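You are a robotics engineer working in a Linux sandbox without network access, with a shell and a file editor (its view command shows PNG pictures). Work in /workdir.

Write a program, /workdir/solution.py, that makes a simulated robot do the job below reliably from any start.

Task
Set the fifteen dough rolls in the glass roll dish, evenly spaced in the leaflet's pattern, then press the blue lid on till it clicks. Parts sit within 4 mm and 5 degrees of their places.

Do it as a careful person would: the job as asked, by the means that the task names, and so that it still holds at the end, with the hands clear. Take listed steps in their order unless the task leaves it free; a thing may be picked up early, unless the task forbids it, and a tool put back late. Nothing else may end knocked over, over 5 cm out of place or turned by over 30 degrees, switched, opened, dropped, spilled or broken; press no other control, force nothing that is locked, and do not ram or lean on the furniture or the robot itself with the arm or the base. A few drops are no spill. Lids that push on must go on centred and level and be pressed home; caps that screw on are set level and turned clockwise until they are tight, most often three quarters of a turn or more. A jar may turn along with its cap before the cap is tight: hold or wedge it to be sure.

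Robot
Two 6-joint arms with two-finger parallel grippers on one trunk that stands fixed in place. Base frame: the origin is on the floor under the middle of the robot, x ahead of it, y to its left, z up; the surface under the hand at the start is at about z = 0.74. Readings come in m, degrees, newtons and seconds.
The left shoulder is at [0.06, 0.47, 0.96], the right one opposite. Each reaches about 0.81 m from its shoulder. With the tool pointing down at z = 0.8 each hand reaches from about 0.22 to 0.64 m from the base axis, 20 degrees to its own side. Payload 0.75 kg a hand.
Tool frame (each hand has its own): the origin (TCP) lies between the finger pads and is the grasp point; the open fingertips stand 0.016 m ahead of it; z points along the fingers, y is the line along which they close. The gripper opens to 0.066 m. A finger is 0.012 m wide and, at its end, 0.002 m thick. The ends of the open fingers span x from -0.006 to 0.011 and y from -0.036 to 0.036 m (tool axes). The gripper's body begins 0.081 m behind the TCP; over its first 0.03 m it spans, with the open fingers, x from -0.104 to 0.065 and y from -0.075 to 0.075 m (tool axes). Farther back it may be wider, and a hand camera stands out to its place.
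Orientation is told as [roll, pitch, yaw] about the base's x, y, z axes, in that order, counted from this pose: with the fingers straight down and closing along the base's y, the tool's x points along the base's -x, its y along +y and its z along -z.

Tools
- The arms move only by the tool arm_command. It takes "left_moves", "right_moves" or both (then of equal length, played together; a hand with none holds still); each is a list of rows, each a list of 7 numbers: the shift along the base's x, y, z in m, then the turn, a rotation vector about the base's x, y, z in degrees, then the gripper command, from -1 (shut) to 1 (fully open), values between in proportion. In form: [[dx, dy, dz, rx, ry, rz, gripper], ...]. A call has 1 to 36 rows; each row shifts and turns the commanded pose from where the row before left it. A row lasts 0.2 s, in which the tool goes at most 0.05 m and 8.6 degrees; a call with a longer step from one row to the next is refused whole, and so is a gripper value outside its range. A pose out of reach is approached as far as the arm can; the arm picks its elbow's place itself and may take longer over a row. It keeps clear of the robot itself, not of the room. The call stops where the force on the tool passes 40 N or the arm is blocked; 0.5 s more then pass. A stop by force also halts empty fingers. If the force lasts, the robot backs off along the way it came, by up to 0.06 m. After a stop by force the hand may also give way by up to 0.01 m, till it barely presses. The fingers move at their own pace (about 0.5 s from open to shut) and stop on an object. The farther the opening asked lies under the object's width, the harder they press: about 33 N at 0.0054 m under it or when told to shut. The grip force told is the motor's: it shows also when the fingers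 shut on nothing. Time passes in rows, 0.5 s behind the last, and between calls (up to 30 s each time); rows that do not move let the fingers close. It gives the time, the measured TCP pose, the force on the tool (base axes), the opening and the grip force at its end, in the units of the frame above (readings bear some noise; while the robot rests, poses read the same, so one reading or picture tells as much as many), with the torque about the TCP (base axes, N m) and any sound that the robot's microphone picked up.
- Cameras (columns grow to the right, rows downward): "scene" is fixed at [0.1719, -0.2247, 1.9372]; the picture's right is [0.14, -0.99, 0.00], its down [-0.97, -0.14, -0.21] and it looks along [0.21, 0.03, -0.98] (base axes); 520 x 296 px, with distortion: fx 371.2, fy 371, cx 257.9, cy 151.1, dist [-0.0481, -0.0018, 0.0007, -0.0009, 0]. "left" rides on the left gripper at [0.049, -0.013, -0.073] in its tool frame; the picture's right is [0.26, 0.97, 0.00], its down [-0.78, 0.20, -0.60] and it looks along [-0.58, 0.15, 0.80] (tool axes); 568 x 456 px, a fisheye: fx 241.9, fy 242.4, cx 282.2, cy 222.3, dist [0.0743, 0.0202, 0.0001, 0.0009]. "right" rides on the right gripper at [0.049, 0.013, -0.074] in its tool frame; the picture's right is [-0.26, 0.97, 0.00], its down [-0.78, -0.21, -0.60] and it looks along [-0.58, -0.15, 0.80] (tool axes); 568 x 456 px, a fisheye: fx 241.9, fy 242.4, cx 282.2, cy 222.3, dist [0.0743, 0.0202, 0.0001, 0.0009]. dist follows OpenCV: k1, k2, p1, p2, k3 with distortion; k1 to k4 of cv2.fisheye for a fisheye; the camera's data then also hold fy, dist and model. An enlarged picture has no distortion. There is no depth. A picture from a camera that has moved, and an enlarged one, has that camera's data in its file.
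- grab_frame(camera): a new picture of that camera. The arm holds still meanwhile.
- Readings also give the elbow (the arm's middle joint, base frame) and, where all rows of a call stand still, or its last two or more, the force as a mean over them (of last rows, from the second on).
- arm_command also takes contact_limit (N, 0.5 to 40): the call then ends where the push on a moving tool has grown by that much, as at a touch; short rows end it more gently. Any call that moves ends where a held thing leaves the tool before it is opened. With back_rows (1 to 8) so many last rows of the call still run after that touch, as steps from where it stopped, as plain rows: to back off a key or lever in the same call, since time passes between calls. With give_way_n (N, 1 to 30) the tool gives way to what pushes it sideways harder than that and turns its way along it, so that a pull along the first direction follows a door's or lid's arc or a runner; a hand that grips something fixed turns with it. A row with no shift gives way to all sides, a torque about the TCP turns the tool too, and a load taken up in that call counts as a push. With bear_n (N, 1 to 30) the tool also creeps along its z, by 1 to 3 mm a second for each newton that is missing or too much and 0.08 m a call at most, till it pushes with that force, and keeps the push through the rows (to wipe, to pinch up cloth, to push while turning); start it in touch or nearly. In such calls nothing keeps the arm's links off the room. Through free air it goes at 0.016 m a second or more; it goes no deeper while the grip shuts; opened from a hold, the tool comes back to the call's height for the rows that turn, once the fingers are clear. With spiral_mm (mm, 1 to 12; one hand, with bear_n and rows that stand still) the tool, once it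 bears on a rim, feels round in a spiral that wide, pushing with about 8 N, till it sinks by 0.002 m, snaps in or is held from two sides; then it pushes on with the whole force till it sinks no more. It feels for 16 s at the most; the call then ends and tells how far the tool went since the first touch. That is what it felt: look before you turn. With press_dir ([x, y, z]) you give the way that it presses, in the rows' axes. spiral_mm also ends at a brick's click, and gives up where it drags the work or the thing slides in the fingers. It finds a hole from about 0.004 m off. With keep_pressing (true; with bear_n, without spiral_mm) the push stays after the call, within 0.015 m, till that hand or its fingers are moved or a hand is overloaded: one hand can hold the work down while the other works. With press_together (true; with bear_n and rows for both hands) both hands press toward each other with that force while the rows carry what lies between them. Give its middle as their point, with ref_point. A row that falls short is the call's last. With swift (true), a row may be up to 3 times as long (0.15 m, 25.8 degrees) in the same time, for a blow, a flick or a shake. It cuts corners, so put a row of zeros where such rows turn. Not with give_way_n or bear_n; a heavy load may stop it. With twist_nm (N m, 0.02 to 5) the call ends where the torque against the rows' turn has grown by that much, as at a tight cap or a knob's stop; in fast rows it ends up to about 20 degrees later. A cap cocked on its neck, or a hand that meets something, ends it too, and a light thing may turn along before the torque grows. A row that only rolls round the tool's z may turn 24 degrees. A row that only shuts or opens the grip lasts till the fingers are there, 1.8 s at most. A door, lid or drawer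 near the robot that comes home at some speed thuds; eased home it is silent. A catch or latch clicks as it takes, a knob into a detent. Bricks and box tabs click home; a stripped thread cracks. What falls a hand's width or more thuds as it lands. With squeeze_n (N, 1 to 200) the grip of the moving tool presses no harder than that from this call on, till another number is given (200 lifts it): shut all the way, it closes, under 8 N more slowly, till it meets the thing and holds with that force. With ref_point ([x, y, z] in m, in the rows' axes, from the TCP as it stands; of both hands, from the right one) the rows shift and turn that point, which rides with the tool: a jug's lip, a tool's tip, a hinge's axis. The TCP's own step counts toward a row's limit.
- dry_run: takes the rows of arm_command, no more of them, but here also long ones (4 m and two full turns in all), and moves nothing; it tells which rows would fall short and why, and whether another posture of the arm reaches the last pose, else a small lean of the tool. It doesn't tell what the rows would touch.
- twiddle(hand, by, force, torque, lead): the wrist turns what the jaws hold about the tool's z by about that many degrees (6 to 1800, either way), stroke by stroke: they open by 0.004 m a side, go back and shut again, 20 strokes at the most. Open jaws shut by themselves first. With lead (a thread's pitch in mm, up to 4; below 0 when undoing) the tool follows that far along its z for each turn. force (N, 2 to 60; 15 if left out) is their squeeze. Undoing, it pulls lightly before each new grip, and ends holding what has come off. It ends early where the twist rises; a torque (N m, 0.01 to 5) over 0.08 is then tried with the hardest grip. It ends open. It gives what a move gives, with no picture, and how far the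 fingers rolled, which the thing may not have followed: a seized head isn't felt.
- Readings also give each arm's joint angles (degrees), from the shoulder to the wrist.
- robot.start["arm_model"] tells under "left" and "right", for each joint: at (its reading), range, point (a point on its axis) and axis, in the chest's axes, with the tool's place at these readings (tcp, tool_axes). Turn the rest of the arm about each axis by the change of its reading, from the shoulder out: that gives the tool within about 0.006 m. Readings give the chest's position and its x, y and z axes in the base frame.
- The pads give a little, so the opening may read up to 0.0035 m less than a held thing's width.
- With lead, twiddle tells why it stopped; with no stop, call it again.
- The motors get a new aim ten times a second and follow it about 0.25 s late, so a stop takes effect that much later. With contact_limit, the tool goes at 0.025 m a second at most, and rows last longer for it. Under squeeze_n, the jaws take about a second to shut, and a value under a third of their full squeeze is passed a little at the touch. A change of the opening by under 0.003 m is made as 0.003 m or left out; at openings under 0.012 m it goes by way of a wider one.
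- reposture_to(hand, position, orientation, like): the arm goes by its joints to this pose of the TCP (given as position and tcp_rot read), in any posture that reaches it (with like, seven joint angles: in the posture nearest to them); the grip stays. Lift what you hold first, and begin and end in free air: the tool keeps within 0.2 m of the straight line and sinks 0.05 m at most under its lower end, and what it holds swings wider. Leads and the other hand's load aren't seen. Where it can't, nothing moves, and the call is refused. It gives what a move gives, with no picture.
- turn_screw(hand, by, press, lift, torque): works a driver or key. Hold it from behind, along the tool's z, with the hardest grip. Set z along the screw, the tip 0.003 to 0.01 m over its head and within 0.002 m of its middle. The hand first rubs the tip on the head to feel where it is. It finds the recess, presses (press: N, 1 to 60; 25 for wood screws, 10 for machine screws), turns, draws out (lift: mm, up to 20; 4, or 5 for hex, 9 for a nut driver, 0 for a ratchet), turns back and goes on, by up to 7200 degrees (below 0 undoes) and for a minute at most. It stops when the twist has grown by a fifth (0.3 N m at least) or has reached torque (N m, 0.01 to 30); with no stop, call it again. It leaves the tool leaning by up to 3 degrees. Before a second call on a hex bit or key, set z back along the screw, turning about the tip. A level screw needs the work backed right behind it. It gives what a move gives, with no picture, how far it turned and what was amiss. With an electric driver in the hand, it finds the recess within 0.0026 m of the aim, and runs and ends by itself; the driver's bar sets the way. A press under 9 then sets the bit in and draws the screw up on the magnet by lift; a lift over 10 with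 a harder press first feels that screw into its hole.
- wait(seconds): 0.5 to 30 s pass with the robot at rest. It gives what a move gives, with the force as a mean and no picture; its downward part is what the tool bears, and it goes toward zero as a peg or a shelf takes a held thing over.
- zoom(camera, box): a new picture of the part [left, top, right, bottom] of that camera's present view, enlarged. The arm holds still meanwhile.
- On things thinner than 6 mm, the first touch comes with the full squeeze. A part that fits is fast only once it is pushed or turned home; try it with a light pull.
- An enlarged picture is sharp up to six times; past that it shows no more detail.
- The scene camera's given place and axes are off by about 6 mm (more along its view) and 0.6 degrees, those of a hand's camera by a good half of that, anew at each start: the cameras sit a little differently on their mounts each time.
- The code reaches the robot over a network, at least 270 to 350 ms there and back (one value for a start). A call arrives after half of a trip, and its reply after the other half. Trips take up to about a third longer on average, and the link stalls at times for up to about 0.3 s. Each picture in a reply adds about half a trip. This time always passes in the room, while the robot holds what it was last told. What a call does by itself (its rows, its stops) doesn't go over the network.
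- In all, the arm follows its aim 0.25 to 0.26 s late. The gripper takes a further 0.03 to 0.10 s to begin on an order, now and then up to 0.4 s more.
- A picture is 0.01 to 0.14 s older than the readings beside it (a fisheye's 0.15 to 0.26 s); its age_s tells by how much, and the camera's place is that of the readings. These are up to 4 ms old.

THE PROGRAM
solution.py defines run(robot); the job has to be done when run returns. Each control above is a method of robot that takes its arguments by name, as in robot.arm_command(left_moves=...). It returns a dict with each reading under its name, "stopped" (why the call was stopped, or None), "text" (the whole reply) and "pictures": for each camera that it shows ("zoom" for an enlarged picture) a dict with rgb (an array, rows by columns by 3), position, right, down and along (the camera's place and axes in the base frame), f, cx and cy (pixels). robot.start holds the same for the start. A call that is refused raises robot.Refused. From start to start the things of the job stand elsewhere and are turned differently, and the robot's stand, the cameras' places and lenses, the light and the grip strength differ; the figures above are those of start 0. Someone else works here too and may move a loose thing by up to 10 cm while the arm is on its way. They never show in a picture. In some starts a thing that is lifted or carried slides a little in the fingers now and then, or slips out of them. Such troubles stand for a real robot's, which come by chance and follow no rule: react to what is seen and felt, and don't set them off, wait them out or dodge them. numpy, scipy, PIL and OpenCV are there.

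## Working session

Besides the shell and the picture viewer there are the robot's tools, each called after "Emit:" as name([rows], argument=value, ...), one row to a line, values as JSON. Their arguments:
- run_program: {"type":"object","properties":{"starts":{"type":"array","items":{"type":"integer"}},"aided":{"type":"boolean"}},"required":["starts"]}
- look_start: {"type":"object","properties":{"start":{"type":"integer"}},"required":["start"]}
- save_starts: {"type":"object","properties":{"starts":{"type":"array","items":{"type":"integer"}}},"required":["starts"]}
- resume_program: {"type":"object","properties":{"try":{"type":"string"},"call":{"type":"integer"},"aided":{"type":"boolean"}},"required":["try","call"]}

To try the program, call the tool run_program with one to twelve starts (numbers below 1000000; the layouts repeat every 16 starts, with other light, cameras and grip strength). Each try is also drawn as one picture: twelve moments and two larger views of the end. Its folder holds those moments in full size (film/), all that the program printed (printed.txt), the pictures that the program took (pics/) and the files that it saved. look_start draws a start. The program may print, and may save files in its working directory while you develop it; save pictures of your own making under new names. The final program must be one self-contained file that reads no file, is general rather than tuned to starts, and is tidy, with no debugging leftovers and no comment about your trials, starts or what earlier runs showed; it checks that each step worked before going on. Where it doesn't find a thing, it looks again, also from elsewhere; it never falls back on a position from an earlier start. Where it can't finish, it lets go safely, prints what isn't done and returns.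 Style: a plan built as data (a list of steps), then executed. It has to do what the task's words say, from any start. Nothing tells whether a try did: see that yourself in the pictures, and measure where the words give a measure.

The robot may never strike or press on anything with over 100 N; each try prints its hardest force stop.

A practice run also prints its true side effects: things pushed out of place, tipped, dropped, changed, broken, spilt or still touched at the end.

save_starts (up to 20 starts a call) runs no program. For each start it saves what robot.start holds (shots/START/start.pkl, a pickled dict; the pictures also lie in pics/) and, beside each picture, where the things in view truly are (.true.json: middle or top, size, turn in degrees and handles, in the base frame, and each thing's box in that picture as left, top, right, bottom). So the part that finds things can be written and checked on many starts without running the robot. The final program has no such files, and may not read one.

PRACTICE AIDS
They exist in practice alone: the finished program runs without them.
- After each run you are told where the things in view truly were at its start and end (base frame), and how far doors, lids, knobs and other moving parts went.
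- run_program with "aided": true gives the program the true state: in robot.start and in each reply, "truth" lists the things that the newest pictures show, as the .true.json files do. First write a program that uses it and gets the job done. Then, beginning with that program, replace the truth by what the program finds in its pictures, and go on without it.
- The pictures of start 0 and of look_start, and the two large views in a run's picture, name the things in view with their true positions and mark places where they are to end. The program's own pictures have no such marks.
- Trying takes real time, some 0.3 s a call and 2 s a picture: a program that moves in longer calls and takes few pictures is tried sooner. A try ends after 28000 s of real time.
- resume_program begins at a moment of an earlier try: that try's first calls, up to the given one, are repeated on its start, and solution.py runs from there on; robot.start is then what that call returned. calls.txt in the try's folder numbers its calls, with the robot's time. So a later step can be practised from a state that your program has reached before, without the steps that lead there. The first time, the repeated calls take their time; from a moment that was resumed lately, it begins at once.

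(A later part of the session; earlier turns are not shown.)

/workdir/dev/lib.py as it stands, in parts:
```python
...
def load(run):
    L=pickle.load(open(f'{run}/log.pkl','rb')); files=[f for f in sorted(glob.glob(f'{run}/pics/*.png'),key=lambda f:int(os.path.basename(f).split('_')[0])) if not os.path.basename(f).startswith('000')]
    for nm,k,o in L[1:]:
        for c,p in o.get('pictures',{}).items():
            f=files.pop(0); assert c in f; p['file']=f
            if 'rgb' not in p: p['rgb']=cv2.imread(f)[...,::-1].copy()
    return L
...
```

```bash
cd /workdir && cat dev/lib.py dev/wrap.py dev/e3.py dev/e2.py
```

```text
import glob,pickle,sys,types,os
import numpy as np,cv2
np.set_printoptions(precision=4,suppress=True,linewidth=200)
S=types.ModuleType('S'); sys.modules['S']=S
exec(compile(''.join(open(f).read() for f in sorted(glob.glob('/workdir/src/p*.py'))),'/workdir/dev/_all.py','exec'),S.__dict__)
open('/workdir/dev/_all.py','w').write(''.join(open(f).read() for f in sorted(glob.glob('/workdir/src/p*.py'))))
def load(run):
    L=pickle.load(open(f'{run}/log.pkl','rb')); files=[f for f in sorted(glob.glob(f'{run}/pics/*.png'),key=lambda f:int(os.path.basename(f).split('_')[0])) if not os.path.basename(f).startswith('000')]
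    for nm,k,o in L[1:]:
        for c,p in o.get('pictures',{}).items():
            f=files.pop(0); assert c in f; p['file']=f
            if 'rgb' not in p: p['rgb']=cv2.imread(f)[...,::-1].copy()
    return L
def replay(L):
    rb=types.SimpleNamespace(start=L[0][2]); arms={h:S.Arm(rb,h) for h in('left','right')}; V=[]
    for n,(nm,k,o) in enumerate(L):
        if 'left_position' in o:
            for a in arms.values(): a.read(o)
        for c,p in o.get('pictures',{}).items():
            if c in arms and n: v=S.View(p,arms[c]); v.tag=nm; v.file=p['file']; v.n=n; v.truth=o.get('truth'); V.append(v)
    return arms,V
def show(name,im): cv2.imwrite(f'/workdir/view/{name}.png',im[...,::-1] if im.ndim==3 else im)
def tile(ims,cols):
    ims=list(ims)+[ims[0]*0]*(-len(ims)%cols); return np.vstack([np.hstack(ims[k:k+cols]) for k in range(0,len(ims),cols)])
def settled(run,n=20,force=False):
    L=load(run); arms,V=replay(L); f=f'{run}/cal.pkl'
    if force or not os.path.exists(f):
        np.save(f'{run}/points.npy',S.calibrate(list(arms.values()),V[:n])); pickle.dump({h:(a.offsets,a.mount,a.stand) for h,a in arms.items()},open(f,'wb'))
    for h,(o,m,st) in pickle.load(open(f,'rb')).items(): arms[h].offsets,arms[h].mount,arms[h].stand=o,m,st
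    for v in V: v.settle()
    return L,arms,V
def ortho(v,c,yaw,z,hx,hy,res):
    a,b=np.meshgrid(np.arange(-hx,hx,res),np.arange(hy,-hy,-res)); cs,sn=np.cos(np.radians(yaw)),np.sin(np.radians(yaw))
    X=np.stack([c[0]+a*cs-b*sn,c[1]+a*sn+b*cs,a*0+z],-1); uv=v.project(X).astype(np.float32)
    return cv2.remap(v.rgb,uv[...,0],uv[...,1],cv2.INTER_CUBIC)
def tri(vs,pxs):
    A=np.zeros((3,3));b=np.zeros(3)
    for v,p in zip(vs,pxs):
        d=v.rays(np.array(p,float)); M=np.eye(3)-np.outer(d,d); A+=M; b+=M@v.position
    return np.linalg.solve(A,b)

from scipy.spatial.transform import Rotation as Ro
def truth_rolls(T):
    return [dict(t,kind=t['name'].split()[0],c=np.array(t['centre'])-[0,0,0.004*np.cos(np.radians(t['tilt']))]) for t in T if 'dough' in t['name']]
def align(V,T):
    """rigid map truth -> my frame"""
    A=np.array([t['c'] for t in T if not t['tilt']]); C=np.array([S.fit_roll(V,c,0.009,0.004)[0] for c in A]); w=np.ones(len(A))
    for _ in range(4):
        ma,mc=np.average(A,0,w),np.average(C,0,w); R=Ro.align_vectors(C-mc,A-ma,weights=w)[0].as_matrix(); sh=mc-R@ma; w=1/(1+(np.linalg.norm(A@R.T+sh-C,axis=1)/0.002)**2)
    return R,sh
def dataset(pat='runs/007_*'):
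    out=[]
    for run in sorted(glob.glob(pat)):
        L,arms,V=settled(run); T=truth_rolls(L[0][2]['truth']); f=run+'/align.pkl'
        if not os.path.exists(f): pickle.dump(align(V[:20],T),open(f,'wb'))
        R,sh=pickle.load(open(f,'rb'))
        for t in T: t['p']=R@t['c']+sh
        out.append(types.SimpleNamespace(run=run,L=L,arms=arms,V=V,T=T,R=R,sh=sh))
    return out
def crop(v,c,half=0.04,n=160):
    d=S.unit(c-v.position); u=S.unit(np.cross(d,S.UP)); w=np.cross(d,u); g=np.linspace(-half,half,n)
    return cv2.remap(v.rgb,v.project(c+g[None,:,None]*u+g[:,None,None]*w).astype(np.float32),None,cv2.INTER_CUBIC)

import pickle, time as _time, traceback
class _Log:
    def __init__(s, robot):
        s._r=robot; s.start=robot.start; s.Refused=robot.Refused; s.log=[('start',{},s._strip(robot.start))]; s.truth=robot.start.get('truth'); s.notes=[]
    def _strip(s,o):
        o=dict(o); o['pictures']={c:{k:v for k,v in p.items() if k!='rgb'} for c,p in o.get('pictures',{}).items()}; return o
    def __getattr__(s,name):
        def call(**k):
            o=getattr(s._r,name)(**k); s.log.append((name,k,s._strip(o))); s.truth=o.get('truth',s.truth)
            if o.get('stopped'): print(f'   [call {len(s.log)-1} {name} stopped: {o["stopped"]}]')
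            extra=[l for l in o['text'].split('\n') if not l.startswith(('left_','right_','chest','time_s','left joints','right joints','taken'))]
            if name=='arm_command' and extra: print(f'   [call {len(s.log)-1}]',extra)
            return o
        return call
_run=run
def run(robot):
    np.set_printoptions(precision=4,suppress=True,linewidth=200)
    r=_Log(robot)
    try: _run(r)
    except Exception: print(traceback.format_exc())
    finally: pickle.dump(r.log,open('log.pkl','wb'))

SWEEP = [(0.34, 0.20, 1.00, 0, 20, 0), (0.30, 0.30, 0.93, -20, -15, -30), (0.43, 0.28, 0.95, -15, 0, -55), (0.47, 0.22, 0.98, 10, -18, 10),
         (0.44, 0.12, 0.91, -10, -15, -20), (0.33, 0.08, 0.94, 15, 0, 35), (0.36, 0.12, 0.97, -15, 10, -90), (0.31, 0.15, 0.96, 0, 8, -130),(0.40, 0.34, 1.0, -5, 18, -15)]
def run(robot):
    left,right=arms=[Arm(robot,h) for h in('left','right')]
    def mir(a,p):
        s=np.sign(a.shoulder[1]); return in_degrees(*(np.array(p)*[1,s,1,s,1,s]))
    park=(0.32,0.5,1.0,0,0,0); views=[]
    right.move(mir(right,park))
    for a in (left,right):
        for p in SWEEP:
            a.move(mir(a,p),rest=2); views.append(a.look())
        if a is right:
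            for p in [(0.44,0.6,1.02,0,15,15),(0.44,0.68,1.0,0,10,-60)]: a.move(mir(a,p),rest=2); views.append(a.look())
        else: a.move(mir(a,park))
    X,n,g=calibrate(arms,views)
    D=[t for t in robot.start['truth'] if t['name']=='glass roll dish'][0]['centre']
    for p in [(D[0]+0.03,D[1],0.99,0,20,0),(D[0]+0.04,D[1]-0.05,0.86,0,0,45),(D[0]-0.05,D[1]+0.1,0.86,0,10,-45),(0.40,D[1],0.93,0,-20,0)]:
        try: right.move(in_degrees(*p),rest=2); right.look()
        except Trouble: print('skip',p)

SWEEP = [(0.34, 0.20, 1.00, 0, 20, 0), (0.30, 0.30, 0.93, -20, -15, -30), (0.43, 0.28, 0.95, -15, 0, -55), (0.47, 0.22, 0.98, 10, -18, 10),
         (0.44, 0.12, 0.91, -10, -15, -20), (0.33, 0.08, 0.94, 15, 0, 35), (0.36, 0.12, 0.97, -15, 10, -90), (0.31, 0.15, 0.96, 0, 8, -130),(0.40, 0.34, 1.0, -5, 18, -15)]
def run(robot):
    left,right=arms=[Arm(robot,h) for h in('left','right')]
    def mir(a,p):
        s=np.sign(a.shoulder[1]); return in_degrees(*(np.array(p)*[1,s,1,s,1,s]))
    park=(0.32,0.5,1.0,0,0,0); views=[]
    right.move(mir(right,park))
    for a in (left,right):
        for p in SWEEP:
            a.move(mir(a,p),rest=2); views.append(a.look())
        if a is right:
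            for p in [(0.44,0.6,1.02,0,15,15),(0.44,0.68,1.0,0,10,-60)]: a.move(mir(a,p),rest=2); views.append(a.look())
        else: a.move(mir(a,park))
    X,n,g=calibrate(arms,views)
    a=right
    T=robot.start['truth']; D=[t for t in T if t['name']=='glass roll dish'][0]; Ld=[t for t in T if 'lid' in t['name']][0]
    def st(tag,o=None):
        R,p=a.tool(); l=[t for t in robot.truth if 'lid' in t['name']]; d=[t for t in robot.truth if 'glass' in t['name']]
        print(tag,p.round(4),np.degrees(turn_vector(R@attitude(a.pose).T)).round(1),'F',a.force,'w',a.width,[(t['centre'],t['yaw'],t['tilt'],t['foot_top_z']) for t in l+d])
    g=np.r_[Ld['centre'][:2],0.790,0,0,np.radians(Ld['yaw'])]
    a.opening=0.05
    a.move(shifted(g,UP*0.12)); a.move(shifted(g,UP*0.12)); a.look(); st('hover')
    a.move(shifted(g,UP*0.05)); a.look()
    a.move(shifted(g,UP*0.005),pace=0.01); a.move(g); a.trim(g[:3]); a.look(); st('down')
    a.set_fingers(0.0,squeeze_n=20); a.look(); st('shut')
    a.move(shifted(g,UP*0.03),pace=0.008); a.look(); st('lift')
    a.move(shifted(g,UP*0.11),pace=0.015); a.look(); st('lift')
    t=np.r_[D['centre'][:2],0.85,0,0,np.radians(D['yaw']+180)]
    a.move(shifted(t,UP*0.05),pace=0.015); a.move(shifted(t,UP*0.05)); a.look(); st('over')
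    a.move(shifted(t,UP*0.012),pace=0.008); a.move(shifted(t,UP*0.008));a.trim(t[:3]+UP*0.008); a.look(); st('near')
    for dz in (0.003,-0.002,-0.006,-0.010,-0.014):
        a.move(shifted(t,UP*dz),rest=3); a.look(); st(f'dz{dz}')
    for f in (8,16,24,30):
        o=a.send([a.order]*10,bear_n=f); a.look(); st(f'bear{f}')
        if 'click' in o['text']: break
    a.set_fingers(0.045); a.pose[:3]=a.tool()[1]; a.move(shifted(a.pose,UP*0.12)); a.look(); st('free')
    for p in [(0.34,0.25,1.02,0,20,0),(0.33,0.33,0.93,0,-10,-60)]: a.move(mir(a,p),rest=2); a.look()
```

```bash
cd /workdir && sed -n 1,215p solution.py
```

```text
"""Set fifteen dough rolls in the glass dish in the leaflet's pattern and press the lid on.

Lengths are in metres and points in the base frame. A pose is the vector
[x, y, z, lean about x, lean about y, spin], with its angles in radians.
"""
from dataclasses import dataclass

import cv2
import numpy as np
from scipy.optimize import least_squares
from scipy.spatial.transform import Rotation

DOWN = np.diag([-1.0, 1.0, -1.0])
UP = np.array([0.0, 0.0, 1.0])
OPEN = 0.066
FINGERTIP = 0.016


class Trouble(Exception):
    """A step could not be done."""


# ---------------------------------------------------------------- geometry

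def turn(vector):
    return cv2.Rodrigues(np.asarray(vector, float))[0]


def turn_vector(matrix):
    return Rotation.from_matrix(matrix).as_rotvec()


def unit(vectors):
    return vectors / (np.linalg.norm(vectors, axis=-1, keepdims=True) + 1e-12)


def attitude(pose):
    """The tool's axes, as columns, at a pose."""
    return turn([pose[3], pose[4], 0.0]) @ turn(UP * pose[5]) @ DOWN


def in_degrees(x, y, z, lean_x=0.0, lean_y=0.0, spin=0.0):
    return np.r_[x, y, z, np.radians([lean_x, lean_y, spin])]


def shifted(pose, shift):
    return np.r_[pose[:3] + shift, pose[3:]]


# -------------------------------------------------------------------- arms

class Arm:
    """One arm: its kinematics, the errors of its readings and the friction in its joints."""

    JOINTS = [0, 1, 3, 4, 5, 6]
    STICKING = np.radians([0.25, 1.35, 0.85, 0.35, 0.45, 0.35])
    SAG = 0.007
    TRIM_JOINTS = [0, 1, 4]

    def __init__(self, robot, hand):
        self.robot, self.hand = robot, hand
        model = robot.start["arm_model"][hand]
        chest = np.array(robot.start["chest axes"]).T
        origin = np.array(robot.start["chest position"])
        self.home = np.radians(model["at"])[self.JOINTS]
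        self.limits = np.radians(model["range"])[self.JOINTS]
        self.origins = np.array(model["point"])[self.JOINTS] @ chest.T + origin
        self.axes = unit(np.array(model["axis"])[self.JOINTS] @ chest.T)
        self.home_point = chest @ model["tcp"] + origin
        self.home_axes = Rotation.from_matrix(chest @ np.array(model["tool_axes"]).T).as_matrix()
        self.shoulder = self.origins[1]
        self.offsets = np.zeros(6)
        self.mount = np.zeros(6)
        self.opening = OPEN
        self.read(robot.start)
        self.order = self.solve(DOWN, self.tool()[1] + UP * self.SAG, self.joints)
        self.lag_up, self.lag_down = (self.order - self.joints + sign * self.STICKING / 2 for sign in (1, -1))
        self.pose = np.r_[self.tool()[1], np.radians(robot.start[hand + "_tcp_rot"])]

    def chain(self, joints):
        """The tool's axes and place, and each joint's place and axis."""
        rotation, shift, origins, axes = np.eye(3), np.zeros(3), [], []
        for origin, axis, angle in zip(self.origins, self.axes, joints - self.home):
            origins.append(rotation @ origin + shift)
            axes.append(rotation @ axis)
            step = turn(axes[-1] * angle)
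            rotation, shift = step @ rotation, step @ (shift - origins[-1]) + origins[-1]
        return rotation @ self.home_axes, rotation @ self.home_point + shift, np.array(origins), np.array(axes)

    def solve(self, axes, point, joints):
        """The joint angles near `joints` that put the tool there, or None."""
        for _ in range(40):
            now_axes, now_point, origins, joint_axes = self.chain(joints)
            error = np.r_[point - now_point, turn_vector(axes @ now_axes.T)]
            if np.abs(error).max() < 1e-5:
                return joints
            jacobian = np.r_[np.cross(joint_axes, now_point - origins).T, joint_axes.T]
            step = np.linalg.lstsq(jacobian, error, rcond=None)[0]
            joints = joints + step / max(1.0, np.abs(step).max() / 0.4)
        return None

    def joints_at(self, pose):
        """The joint readings at which the tool truly has this pose, or None if out of reach."""
        side = np.sign(self.shoulder[1])
        way = pose[:2] - self.shoulder[:2]
        heading = -side * np.arctan2(way[1], way[0])
        joints = self.solve(attitude(pose), pose[:3], np.array([heading, 0.3, 1.5, 0.0, 1.3, heading + side * pose[5]]))
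        if joints is None:
            return None
        joints = joints - self.offsets
        spare = np.radians([8, 5, 18, 8, 5, 8])
        inside = (joints > self.limits[:, 0] + spare) & (joints < self.limits[:, 1] - spare)
        return joints if inside.all() and joints[4] > 0.25 else None

    def read(self, reply):
        rough = np.radians(reply[self.hand + "_joint angles"])[self.JOINTS]
        axes = Rotation.from_euler("xyz", reply[self.hand + "_tcp_rot"], degrees=True).as_matrix() @ DOWN
        fine = self.solve(axes, np.array(reply[self.hand + "_position"]), rough)
        self.joints = rough if fine is None else fine
        self.width = reply[self.hand + "_width"]
        self.force = np.array(reply[self.hand + "_force"])

    def tool(self):
        """Where the tool truly is: its axes and its place."""
        return self.chain(self.joints + self.offsets)[:2]

    def send(self, orders, **options):
        """Play a list of commanded joint angles as rows, and learn from how the joints trail them."""
        before, replies = self.joints, []
        for first in range(0, len(orders), 36):
            rows, (axes, point) = [], self.chain(self.order)[:2]
            for order in orders[first:first + 36]:
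                next_axes, next_point = self.chain(order)[:2]
                step = np.r_[next_point - point, np.degrees(turn_vector(next_axes @ axes.T))]
                rows.append(step.round(6).tolist() + [2 * self.opening / OPEN - 1])
                axes, point = next_axes, next_point
            replies.append(self.robot.arm_command(**{self.hand + "_moves": rows}, **options))
            self.order = order
            self.read(replies[-1])
            if replies[-1]["stopped"]:
                self.order = self.joints + (self.lag_up + self.lag_down) / 2
                self.pose = np.r_[self.tool()[1], self.pose[3:]]
                return replies[-1]
        lag, moved = self.order - self.joints, self.joints - before
        rose, fell = moved > np.radians(0.12), moved < -np.radians(0.12)
        self.lag_up = np.where(rose, lag, np.where(fell, lag + self.STICKING, np.maximum(self.lag_up, lag)))
        self.lag_down = np.where(fell, lag, np.where(rose, lag - self.STICKING, np.minimum(self.lag_down, lag)))
        return replies[-1]

    def lag_toward(self, way):
        """How far each command must lead its joint for the joint to go this way."""
        still = np.abs(way) < np.radians(0.02)
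        return np.where(still, self.order - self.joints, np.where(way > 0, self.lag_up, self.lag_down))

    def move(self, *poses, pace=0.03, rest=1, **options):
        """Go through the poses on straight lines; `pace` is the mean length of a row."""
        path, joints = [], self.joints
        for pose in poses:
            if self.joints_at(pose) is None:
                raise Trouble(f"the {self.hand} hand cannot reach {np.round(pose[:3], 3)}")
            change = pose - self.pose
            count = int(max(np.linalg.norm(change[:3]) / pace, np.linalg.norm(change[3:]) / np.radians(5.5))) + 2
            for part in np.arange(1, count + 1) / count:
                between = self.pose + change * (part - 0.05 * np.sin(2 * np.pi * part))
                solved = self.solve(attitude(between), between[:3], joints + self.offsets)
                if solved is not None:
                    joints = solved - self.offsets
                    path.append(joints)
            self.pose = np.array(pose, float)
        lag, orders = self.order - self.joints, []
        for index, joints in enumerate(path):
            way = joints - (path[index - 1] if index else self.joints)
            wanted = np.where(np.abs(way) < np.radians(0.02), lag, self.lag_toward(way))
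            lag = lag + np.clip(wanted - lag, -0.012, 0.012)
            orders.append(joints + lag)
        return self.send(orders + orders[-1:] * rest, **options)

    def trim(self, point, across=0.0007, upright=0.001, tries=9):
        """Nudge the tool against its friction till it is at the point; tells whether it got there."""
        for attempt in range(tries + 1):
            _, now, origins, axes = self.chain(self.joints + self.offsets)
            error = point - now
            if np.linalg.norm(error[:2]) < across and abs(error[2]) < upright:
                return True
            if attempt == tries:
                return False
            error[2] *= abs(error[2]) > 0.7 * upright
            way = np.zeros(6)
            way[self.TRIM_JOINTS] = np.linalg.solve(np.cross(axes, now - origins)[self.TRIM_JOINTS].T, error)
            self.send([self.joints + way + self.lag_toward(way)] * 3)

    def set_fingers(self, opening, **options):
        self.opening = opening
        return self.send([self.order] * 2, **options)

    def look(self):
        return View(self.robot.grab_frame(camera=self.hand)["pictures"][self.hand], self)


# ---------------------------------------------------------------- pictures

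def finger_slices(width, margin=0.0):
    """Outlines across both fingers, from tip to root, in the tool frame: [finger, slice, point, xyz]."""
    back = np.r_[np.linspace(0.0, 0.066, 12), 0.08, 0.097]
    half = np.minimum(0.0065 + 0.34 * back, 0.029)[:, None] + margin
    thick = np.minimum(0.0025 + 0.37 * back, 0.022)[:, None] + 2 * margin
    across = np.tile(np.linspace(-1, 1, 5), 2)
    outer = np.repeat([0.0, 1.0], 5)
    depth = FINGERTIP - back[:, None] + margin * (back[:, None] == 0) + 0 * outer
    finger = np.stack([0.001 + half * across, width / 2 - margin + thick * outer, depth], -1)
    return np.array([finger, finger * [1, -1, 1]])


class View:
    """A picture from a hand's fisheye camera, with the camera's true place."""
```

```bash
cd /workdir && cat dev/e1.py dev/t6.py dev/t7.py dev/t8.py dev/t4.py; cat runs/006_start3/printed.txt | cut -c1-260 | head -60
```

```text
SWEEP = [(0.34, 0.20, 1.00, 0, 20, 0), (0.30, 0.30, 0.93, -20, -15, -30), (0.43, 0.28, 0.95, -15, 0, -55), (0.47, 0.22, 0.98, 10, -18, 10),
         (0.44, 0.12, 0.91, -10, -15, -20), (0.33, 0.08, 0.94, 15, 0, 35), (0.36, 0.12, 0.97, -15, 10, -90), (0.31, 0.15, 0.96, 0, 8, -130),(0.40, 0.34, 1.0, -5, 18, -15)]
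def run(robot):
    left,right=arms=[Arm(robot,h) for h in('left','right')]
    def mir(a,p):
        s=np.sign(a.shoulder[1]); return in_degrees(*(np.array(p)*[1,s,1,s,1,s]))
    park=(0.32,0.5,1.0,0,0,0)
    left.move(mir(left,park)); views=[]
    for a in (right,left):
        for p in SWEEP:
            a.move(mir(a,p),rest=2); views.append(a.look())
        if a is right:
            for p in [(0.44,0.6,1.02,0,15,15),(0.44,0.68,1.0,0,10,-60)]: a.move(mir(a,p),rest=2); views.append(a.look())
        a.move(mir(a,park))
    X,n,g=calibrate(arms,views); print(n,g)
    for a in arms: print('  ',a.hand,np.degrees(a.offsets).round(2),np.degrees(a.mount[:3]).round(2),(a.mount[3:]*1000).round(1))
    T=robot.start['truth']; D=[t for t in T if t['name']=='glass roll dish'][0]
    rolls=sorted([t for t in T if 'dough' in t['name'] and t['centre'][0]>0.25],key=lambda t:np.hypot(*(np.array(t['centre'][:2])-right.shoulder[:2])))
    a=right
    def trim(p,**k):
        n=len(robot.log); e0=a.tool()[1]-p; ok=a.trim(p,**k); print('trim',ok,len(robot.log)-n,'from',(e0*1000).round(1),'to',((a.tool()[1]-p)*1000).round(1),'lags',np.degrees(a.lag_down).round(2),np.degrees(a.lag_up).round(2))
    for k,t in enumerate(rolls[:2]):
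        c=np.array(t['centre']); pose=np.r_[c+UP*0.007,0,-0.2,0]
        if a.joints_at(shifted(pose,UP*0.07)) is None: continue
        a.move(shifted(pose,UP*0.07)); trim(pose[:3]+UP*0.07,across=0.002,upright=0.004); a.look()
        a.move(pose,pace=0.012); trim(pose[:3],across=0.0015,upright=0.0015); a.look()
        o=a.set_fingers(0.0,squeeze_n=3); print('grip',o['right_width'],o['right_gripper_force'],o['time_s']); a.look()
        print('tcp-roll',((a.tool()[1]-c)*1000).round(1))
        a.move(shifted(pose,UP*0.09)); 
        goal=np.r_[np.array(D['centre'][:2])+[0,0.116*(1-2*k)],0.745+0.018+0.007+0.002,0,-0.2,0]
        a.move(shifted(goal,UP*0.08)); a.look(); print('width',a.width)
        a.move(shifted(goal,UP*0.003),pace=0.012); trim(goal[:3]); a.look()
        print('held',[x for x in robot.truth if 'dough' in x['name'] and np.linalg.norm(np.array(x['centre'])-goal[:3])<0.03],a.tool()[1])
        for _ in range(3): a.read(robot.wait(seconds=0.5)); print('creep',((a.tool()[1]-goal[:3])*1000).round(1))
        o=a.set_fingers(a.width+0.009); print('open',o['right_width'],((a.tool()[1]-goal[:3])*1000).round(1))
        a.move(shifted(goal,UP*0.08),pace=0.015); a.set_fingers(OPEN); a.look()
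        print('placed',[x for x in robot.truth if 'dough' in x['name'] and np.linalg.norm(np.array(x['centre'])-goal[:3])<0.03],goal[:3])
import sys,time; sys.path.insert(0,'dev')
from lib import *
DS=dataset(); PQ=pickle.load(open('dev/rims.pkl','rb'))
L,arms,V6=settled('runs/006_start3'); Q6=S.LID.find(V6[:20],S.TABLE)[0]; P6=S.DISH.find(V6[:20],S.DISH_RIM)[0]
Qon=S.LID.fit(V6[-3:],S.Placement(P6.axes,P6.middle-S.UP*0.01),rise=0.003)[0]; print('on dish',(Qon.middle-P6.middle)*1000)
def study(rim,sets):
  for it in range(3):
    A=[];b=[];idx=[]
    for V,P in sets:
        P=rim.fit(V,P,0.003,rise=0.0008,tilt=0.001)[0]
        for view in V:
            outside = ((P.local(view.position) - rim.points) * rim.normals).sum(1) > 0
            pts = P.world(rim.points + np.where(outside, rim.low, rim.high)[:, None] * S.UP); sight=pts-view.position
            n=S.unit(np.cross(sight,rim.tangents@P.axes.T)); steps=np.arange(-.005,.00501,.00025)
            r,seen=view.slopes(view.tone@rim.shade,pts,n,steps); r=-cv2.GaussianBlur(r,(0,1),2); ok=seen.all(1)&(np.linalg.norm(sight,axis=1)<0.4)&(r.max(1)>rim.faint)&(S.unit(sight)[:,2]<-0.3)
            o=steps[r.argmax(1)]; ok&=np.abs(o)<0.004; h=(n*(rim.normals@P.axes.T)).sum(1)
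            A.append(np.c_[h,n[:,2]*outside,n[:,2]*~outside,np.ones(len(n))][ok]); b.append(o[ok]); idx.append(np.arange(160)[ok])
    A=np.vstack(A);b=np.concatenate(b);idx=np.concatenate(idx)
    c=np.linalg.lstsq(A[:,:3],b,rcond=None)[0]; c4=np.linalg.lstsq(A,b,rcond=None)[0]; print((c*1000).round(2),'rms',(1000*(b-A[:,:3]@c).std()).round(2),(c4*1000).round(2),(1000*(b-A@c4).std()).round(2))
    rim.points=rim.points+c[0]*rim.normals; rim.low+=c[1]; rim.high+=c[2]
  print(rim.points[0],rim.low,rim.high); q=np.minimum(idx%80,80-idx%80); print(np.array([np.median(b[q==k])*1000 for k in range(0,41,2)]).round(1))
study(S.LID,[(d.V,pq[1]) for d,pq in zip(DS,PQ)]+[(V6[:23],Q6)]*4+[(V6[-3:],Qon)]*3)
study(S.DISH,[(d.V,pq[0]) for d,pq in zip(DS,PQ)])
Q=S.LID.fit(V6[:23],Q6,rise=0.002)[0]; print(Q.middle); v=V6[22]; H=S.Placement(v.tool_axes.T@Q.axes,v.tool_axes.T@(Q.middle-v.tool_point))
for v in V6[22:-3]:
    g=S.Placement(v.tool_axes@H.axes,v.tool_axes@H.middle+v.tool_point); p,s,n=S.LID.fit([v],g,0.005,rise=0.005,tilt=0.03)
    t=[x for x in v.truth if 'lid' in x['name']][0]
    print(v.n,((p.middle-g.middle)@g.axes*1000).round(1),np.degrees(S.turn_vector(g.axes.T@p.axes)).round(1),'%.2f %.2f'%(s,n),p.middle.round(4),np.degrees(p.axes[2,:2]).round(2),t['centre'],t['foot_top_z'])
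import sys,time; sys.path.insert(0,'dev')
from lib import *
DS=dataset()
k=np.arange(300); z=1-2*k/299; AX=np.c_[np.sqrt(1-z*z)*np.cos(k*2.39996),np.sqrt(1-z*z)*np.sin(k*2.39996),z]
def axis(V,c):
    e,n,_=S.roll_edges(V,c); g=np.array([-1.5,-.75,0,.75,1.5])*0.001; G=S.lattice(g,g,np.arange(-3,3.1,1)*0.001).reshape(-1,3); sh=G@n.T
    sc=np.array([e.under(S.roll_reach(n@a)+sh).mean(1).max() for a in AX]); return sc
for d in DS:
    row=[]
    for t in d.T:
        c=S.fit_roll(d.V[:20],t['p'])[0]; sc=axis(d.V[:20],c); a=AX[sc.argmax()]; tilt=np.degrees(np.arccos(a[2]))
        if t['tilt']: print('   TILTED',t['kind'],t['tilt'],t['yaw'],'est',tilt.round(),np.degrees(np.arctan2(a[1],a[0])).round(),'gain %.3f'%(sc.max()-sc[z>0.85].max()),'z %.4f'%c[2],'near-best spread',np.degrees(np.arccos((AX[sc>sc.max()-0.01]@a).clip(-1,1))).max().round())
        else: row.append('%s%d/%.3f/%.1f'%(t['kind'][0],tilt,sc.max()-sc[z>0.85].max(),(c[2]-t['c'][2])*1000))
    print(d.run[-7:],*[r for r in row if float(r.split('/')[1])>0 or abs(float(r.split('/')[2]))>1.8])
import sys,time; sys.path.insert(0,'dev')
from lib import *
DS=dataset(); ims=[]; bs=[]
for d in DS:
    X=np.load(d.run+'/points.npy'); X=X[(X[:,2]>0.80)&(X[:,2]<1.05)&(X[:,0]>0.5)&(X[:,0]<1.0)]; rng=np.random.default_rng(0)
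    tr=X[rng.integers(len(X),size=(400,3))]; n=S.unit(np.cross(tr[:,1]-tr[:,0],tr[:,2]-tr[:,0])); inl=(np.abs(np.einsum('kij,kj->ki',X-tr[:,:1],n))<0.003)&(np.abs(n).sum(1)>.5)[:,None]
    Y=X[inl[inl.sum(1).argmax()]]; m=Y.mean(0); n=np.linalg.svd(Y-m)[2][2]; n*=np.sign(n[2]); r=S.unit(np.cross(S.UP,n)); u=np.cross(n,r); foot=m-u*(m[2]-0.74)/u[2]
    print(d.run[-7:],len(X),len(Y),'lean %.1f'%np.degrees(np.arcsin(n[2])),'yaw %.1f'%np.degrees(np.arctan2(-n[1],-n[0])),foot.round(3),d.L[0][2]['truth'][0]['centre'])
    G=foot+np.arange(-.33,.33,.0015)[None,:,None]*r+np.arange(.36,-.02,-.0015)[:,None,None]*u; st=[]
    for v in d.V[:20]:
        I,seen=v.sample(v.rgb,G); seen&=(S.unit(v.position-G)@n>0.45)&(S.distance(G,v.position)<0.55); st.append(np.where(seen[...,None],I,np.nan))
    ims.append(np.nan_to_num(np.nanmedian(st,0)).astype(np.uint8))
    G=S.lattice(np.arange(.75,.1,-.0015),np.arange(.6,-.35,-.0015),[0.752])[:,:,0]; st=[]
    if len(bs)<6:
      for v in d.V[:20]:
        I,seen=v.sample(v.rgb,G); seen&=(S.distance(G,v.position)<0.5); st.append(np.where(seen[...,None],I,np.nan))
      bs.append(np.nan_to_num(np.nanmedian(st,0)).astype(np.uint8))
show('a',tile(ims,4)); show('b',tile(bs,3))
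import sys,time; sys.path.insert(0,'dev')
from lib import *
DS=dataset(); rng=np.random.default_rng(0); rows=[]; F=[]
def feats(v,c):
    ring,sight=S.facing(v,c,24); P=c+ring[None]*np.linspace(0.004,0.018,6)[:,None,None]
    t,seen=v.sample(v.tone,P)
    if seen.mean()<0.8: return None
    t=t[seen]; rough=np.abs(v.tone[...,1]-cv2.GaussianBlur(v.tone[...,1],(0,0),0.003*242/S.distance(c,v.position))); r=v.sample(rough,P)[0][seen].mean()
    if not hasattr(v,'grey'):
        G=S.lattice(np.arange(0.22,0.66,0.01),np.arange(-0.7,0.4,0.01),[0.74])[:,:,0]; g,s=v.sample(v.tone,G); g=g[s&(S.distance(G,v.position)<0.5)]
        g=g[np.ptp(g,axis=1)<0.25]; v.grey=np.median(g,0)
    m=t.mean(0)-v.grey; ch=t[:,0]-t[:,2]
    return [m[1],m[0]-m[1],m[1]-m[2],r,ch.std()]
for d in DS:
    for v in d.V:
        for t in d.T:
            w=t['p']-v.position
            if np.linalg.norm(w)<0.33 and S.unit(w)[2]<-0.6:
                f=feats(v,t['p'])
                if f is not None: F.append(['wrp'.index(t['kind'][0])]+f)
                if t['kind']=='rye' and np.linalg.norm(w)<0.28:
                    c,s,n=S.fit_roll([v],t['p'],0.008,0.0005)
                    if n>0.7: rows.append((s,crop(v,t['p'],0.05,200)))
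                q=t['p']+np.r_[rng.uniform(-.06,.06,2),0]
                if t['c'][2]>0.762 and min(S.distance(q,u['p']) for u in d.T)>0.045:
                    f=feats(v,q)
                    if f is not None: F.append([3]+f)
F=np.array(F); im=np.full((600,1800,3),255,np.uint8); col=[(230,200,0),(160,40,0),(0,0,0),(0,170,255)]
for k,(a,b) in enumerate([(2,1),(2,3),(4,5)]):
    lo,hi=F[:,[a,b]].min(0),F[:,[a,b]].max(0); print(a,b,lo,hi)
    for f in F:
        p=(f[[a,b]]-lo)/(hi-lo)*580+10; cv2.circle(im,(int(p[0])+600*k,600-int(p[1])),2,col[int(f[0])],-1)
for k in range(4): print(k,(F[:,0]==k).sum(),np.percentile(F[F[:,0]==k,1:],[1,50,99],axis=0).T.round(2).tolist())
rows.sort(key=lambda r:r[0]); print([round(r[0],2) for r in rows[:18]])
show('a',np.vstack([im,tile([r[1] for r in rows[:18]],9)]))
hover [ 0.4591 -0.644   0.905 ] [ 0.5  0.8 -0.1] F [-6.8  3.9 -1.1] w 0.0499 [([0.46, -0.645, 0.766], -1.0, 0, [0.74, 0.792]), ([0.357, -0.246, 0.767], -89.0, 0, [0.74, 0.795])]
down [ 0.4599 -0.6452  0.7901] [ 0.   0.  -0.1] F [ 2.4 -1.2  4.3] w 0.0499 [([0.46, -0.645, 0.766], -1.0, 0, [0.74, 0.792]), ([0.357, -0.246, 0.767], -89.0, 0, [0.74, 0.795])]
shut [ 0.4594 -0.6455  0.7888] [-0.1 -0.1 -0.1] F [ 2.6 -1.4  6.1] w 0.0156 [([0.46, -0.643, 0.766], -1.0, 0, [0.74, 0.792]), ([0.357, -0.246, 0.767], -89.0, 0, [0.74, 0.795])]
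lift [ 0.4599 -0.6428  0.817 ] [0.4 0.3 0. ] F [ 0.2 -0.7 -7.6] w 0.0156 [([0.461, -0.64, 0.795], -1.0, 0, [0.768, 0.821]), ([0.357, -0.246, 0.767], -89.0, 0, [0.74, 0.795])]
lift [ 0.4591 -0.6469  0.902 ] [-0.3 -0.1 -0.2] F [ 4.5 -0.5 -5. ] w 0.0156 [([0.459, -0.643, 0.879], -1.0, 0, [0.851, 0.907]), ([0.357, -0.246, 0.767], -89.0, 0, [0.74, 0.795])]
over [ 0.3599 -0.2455  0.9003] [ 0.1 -0.5 -0.3] F [ 2.5  3.3 -1. ] w 0.0156 [([0.362, -0.245, 0.875], 91.0, 0, [0.848, 0.903]), ([0.357, -0.246, 0.767], -89.0, 0, [0.74, 0.795])]
near [ 0.3575 -0.2458  0.8588] [ 0.1 -0.4  0.1] F [ 6.8  5.2 -4.7] w 0.0156 [([0.36, -0.245, 0.834], 91.0, 0, [0.806, 0.861]), ([0.357, -0.246, 0.767], -89.0, 0, [0.74, 0.795])]
dz0.003 [ 0.3562 -0.2461  0.8527] [-0.1  0.1 -0.3] F [0.9 0.3 1.2] w 0.0156 [([0.358, -0.246, 0.828], 90.0, 1, [0.8, 0.856]), ([0.357, -0.246, 0.767], -89.0, 0, [0.74, 0.795])]
dz-0.002 [ 0.3573 -0.2462  0.848 ] [0.1 0.1 0.3] F [0.9 1.4 1.6] w 0.0156 [([0.359, -0.246, 0.823], 91.0, 1, [0.794, 0.852]), ([0.357, -0.246, 0.767], -89.0, 0, [0.74, 0.795])]
dz-0.006 [ 0.3572 -0.2455  0.8439] [0.1 0.1 0.2] F [0.9 0.7 1. ] w 0.0156 [([0.359, -0.245, 0.819], 91.0, 1, [0.79, 0.848]), ([0.357, -0.246, 0.767], -89.0, 0, [0.74, 0.795])]
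dz-0.01 [ 0.3564 -0.246   0.84  ] [0.  0.2 0.3] F [0.4 0.  2.7] w 0.0156 [([0.358, -0.246, 0.815], 91.0, 1, [0.787, 0.843]), ([0.357, -0.246, 0.767], -89.0, 0, [0.74, 0.795])]
dz-0.014 [ 0.3553 -0.2462  0.8374] [-0.1  0.1 -0.1] F [-2.9 -0.3  7.8] w 0.0156 [([0.357, -0.246, 0.813], 91.0, 0, [0.787, 0.839]), ([0.357, -0.246, 0.767], -89.0, 0, [0.74, 0.795])]
bear8 [ 0.3553 -0.2461  0.8373] [-0.1 -0.  -0.1] F [-3.1 -1.1  9.5] w 0.0156 [([0.357, -0.246, 0.813], 91.0, 0, [0.787, 0.839]), ([0.357, -0.246, 0.767], -89.0, 0, [0.74, 0.795])]
bear16 [ 0.3556 -0.2459  0.8371] [ 0.  -0.1 -0.1] F [-3.3 -3.5 16.3] w 0.0156 [([0.358, -0.245, 0.812], 91.0, 0, [0.786, 0.839]), ([0.357, -0.246, 0.767], -89.0, 0, [0.74, 0.795])]
   [call 79] ['heard: snap']
bear24 [ 0.3552 -0.2455  0.833 ] [ 0.1 -0.2  0.1] F [-8.  -6.7 22.6] w 0.0156 [([0.357, -0.246, 0.811], 91.0, 0, [0.785, 0.838]), ([0.357, -0.246, 0.767], -89.0, 0, [0.74, 0.795])]
bear30 [ 0.3555 -0.244   0.828 ] [ 0.3 -0.3  0.2] F [-8.9 -6.7 29.6] w 0.0159 [([0.357, -0.246, 0.811], 91.0, 0, [0.785, 0.838]), ([0.357, -0.246, 0.767], -89.0, 0, [0.74, 0.795])]
free [ 0.3505 -0.2479  0.9376] [-1.4  2.3  0.5] F [ 0.4  0.1 -5.6] w 0.0447 [([0.357, -0.246, 0.811], 91.0, 0, [0.785, 0.837]), ([0.357, -0.246, 0.767], -89.0, 0, [0.74, 0.795])]
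```

View /workdir/start0/pics/000_scene.png

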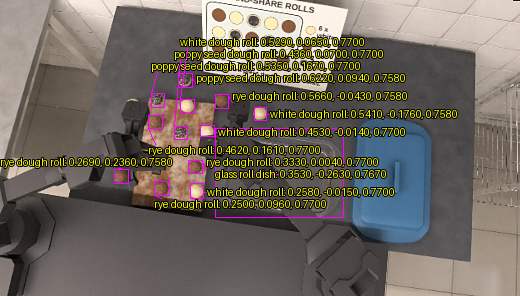

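```bash
cd /workdir && python3 - <<'E'
import pickle,numpy as np,cv2
Ls=pickle.load(open('dev/layouts.pkl','rb')); print(type(Ls), len(Ls)); 
L0=Ls[0] if isinstance(Ls,list) else Ls[list(Ls)[0]]
print(L0 if not isinstance(L0,dict) else list(L0.items())[:4])
E
time python3 dev/t8.py
```

```text
<class 'list'> 16
[{'name': 'glass roll dish', 'centre': [0.353, -0.263, 0.767], 'size': [0.394, 0.238, 0.055], 'yaw': -91.0, 'tilt': 0, 'foot_top_z': [0.74, 0.795], 'box': [84, 44, 346, 230]}, {'name': 'rye dough roll', 'centre': [0.462, 0.161, 0.77], 'size': [0.044, 0.044, 0.036], 'yaw': 60.0, 'tilt': 0, 'foot_top_z': [0.752, 0.788], 'box': [454, 144, 481, 162]}, {'name': 'white dough roll', 'centre': [0.258, -0.015, 0.77], 'size': [0.044, 0.044, 0.036], 'yaw': 129.0, 'tilt': 0, 'foot_top_z': [0.752, 0.788], 'box': [342, 25, 380, 62]}, {'name': 'poppy seed dough roll', 'centre': [0.535, 0.167, 0.77], 'size': [0.044, 0.044, 0.036], 'yaw': 90.0, 'tilt': 0, 'foot_top_z': [0.752, 0.788]}, {'name': 'white dough roll', 'centre': [0.509, 0.249, 0.758], 'size': [0.044, 0.044, 0.036], 'yaw': -139.0, 'tilt': 0, 'foot_top_z': [0.74, 0.776]}, {'name': 'rye dough roll', 'centre': [0.25, 0.096, 0.77], 'size': [0.044, 0.044, 0.036], 'yaw': 77.0, 'tilt': 0, 'foot_top_z': [0.752, 0.788], 'box': [413, 8, 457, 51]}, {'name': 'white dough roll', 'centre': [0.541, -0.176, 0.758], 'size': [0.044, 0.044, 0.036], 'yaw': 112.0, 'tilt': 0, 'foot_top_z': [0.74, 0.776], 'box': [282, 220, 306, 243]}, {'name': 'poppy seed dough roll', 'centre': [0.436, 0.07, 0.77], 'size': [0.044, 0.044, 0.036], 'yaw': 97.0, 'tilt': 0, 'foot_top_z': [0.752, 0.788], 'box': [410, 138, 438, 156]}, {'name': 'rye dough roll', 'centre': [0.269, 0.236, 0.758], 'size': [0.044, 0.044, 0.036], 'yaw': -99.0, 'tilt': 0, 'foot_top_z': [0.74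, 0.776], 'box': [481, 17, 525, 63]}, {'name': 'poppy seed dough roll', 'centre': [0.622, 0.094, 0.758], 'size': [0.044, 0.044, 0.036], 'yaw': -128.0, 'tilt': 0, 'foot_top_z': [0.74, 0.776]}, {'name': 'white dough roll', 'centre': [0.453, -0.014, 0.77], 'size': [0.044, 0.044, 0.036], 'yaw': 158.0, 'tilt': 0, 'foot_top_z': [0.752, 0.788]}, {'name': 'rye dough roll', 'centre': [0.333, 0.004, 0.77], 'size': [0.044, 0.044, 0.036], 'yaw': 0.0, 'tilt': 0, 'foot_top_z': [0.752, 0.788], 'box': [365, 78, 399, 112]}, {'name': 'white dough roll', 'centre': [0.427, 0.233, 0.758], 'size': [0.044, 0.044, 0.036], 'yaw': -89.0, 'tilt': 0, 'foot_top_z': [0.74, 0.776], 'box': [482, 117, 511, 148]}, {'name': 'poppy seed dough roll', 'centre': [0.338, 0.255, 0.758], 'size': [0.044, 0.044, 0.036], 'yaw': -2.0, 'tilt': 0, 'foot_top_z': [0.74, 0.776], 'box': [492, 63, 528, 101]}, {'name': 'white dough roll', 'centre': [0.529, 0.065, 0.77], 'size': [0.044, 0.044, 0.036], 'yaw': -157.0, 'tilt': 0, 'foot_top_z': [0.752, 0.788]}, {'name': 'rye dough roll', 'centre': [0.566, -0.043, 0.758], 'size': [0.044, 0.044, 0.036], 'yaw': -24.0, 'tilt': 0, 'foot_top_z': [0.74, 0.776], 'box': [353, 215, 375, 238]}]
start32 241 212 lean 30.3 yaw -2.7 [ 0.65  -0.165  0.74 ] [0.353, -0.263, 0.767]
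start33 225 196 lean 30.2 yaw -4.1 [ 0.622 -0.156  0.74 ] [0.337, -0.216, 0.767]
start34 80 65 lean 30.2 yaw -1.9 [ 0.655 -0.336  0.74 ] [0.366, -0.363, 0.767]
start37 133 105 lean 30.5 yaw 1.4 [ 0.709 -0.282  0.74 ] [0.408, -0.213, 0.767]
start38 115 101 lean 30.1 yaw 3.7 [ 0.626 -0.279  0.74 ] [0.333, -0.3, 0.767]
start39 196 168 lean 30.1 yaw -6.2 [ 0.636 -0.304  0.74 ] [0.365, -0.247, 0.767]
start40 67 49 lean 30.3 yaw -4.3 [ 0.65  -0.333  0.74 ] [0.357, -0.36, 0.767]
start41 235 187 lean 29.7 yaw 8.2 [ 0.641 -0.069  0.74 ] [0.375, -0.15, 0.767]
start42 206 172 lean 30.4 yaw 3.4 [ 0.636 -0.222  0.74 ] [0.37, -0.199, 0.767]
start43 114 90 lean 30.2 yaw -2.8 [ 0.626 -0.11   0.74 ] [0.339, -0.246, 0.767]
start44 231 191 lean 30.4 yaw 0.2 [ 0.627 -0.175  0.74 ] [0.326, -0.152, 0.767]
start45 176 159 lean 29.8 yaw 0.1 [ 0.582 -0.263  0.74 ] [0.325, -0.2, 0.767]/workdir/dev/t8.py:12: RuntimeWarning: All-NaN slice encountered
  ims.append(np.nan_to_num(np.nanmedian(st,0)).astype(np.uint8))
/workdir/dev/t8.py:17: RuntimeWarning: All-NaN slice encountered
  bs.append(np.nan_to_num(np.nanmedian(st,0)).astype(np.uint8))

real	0m25.879s
user	0m22.582s
sys	0m3.784s
```

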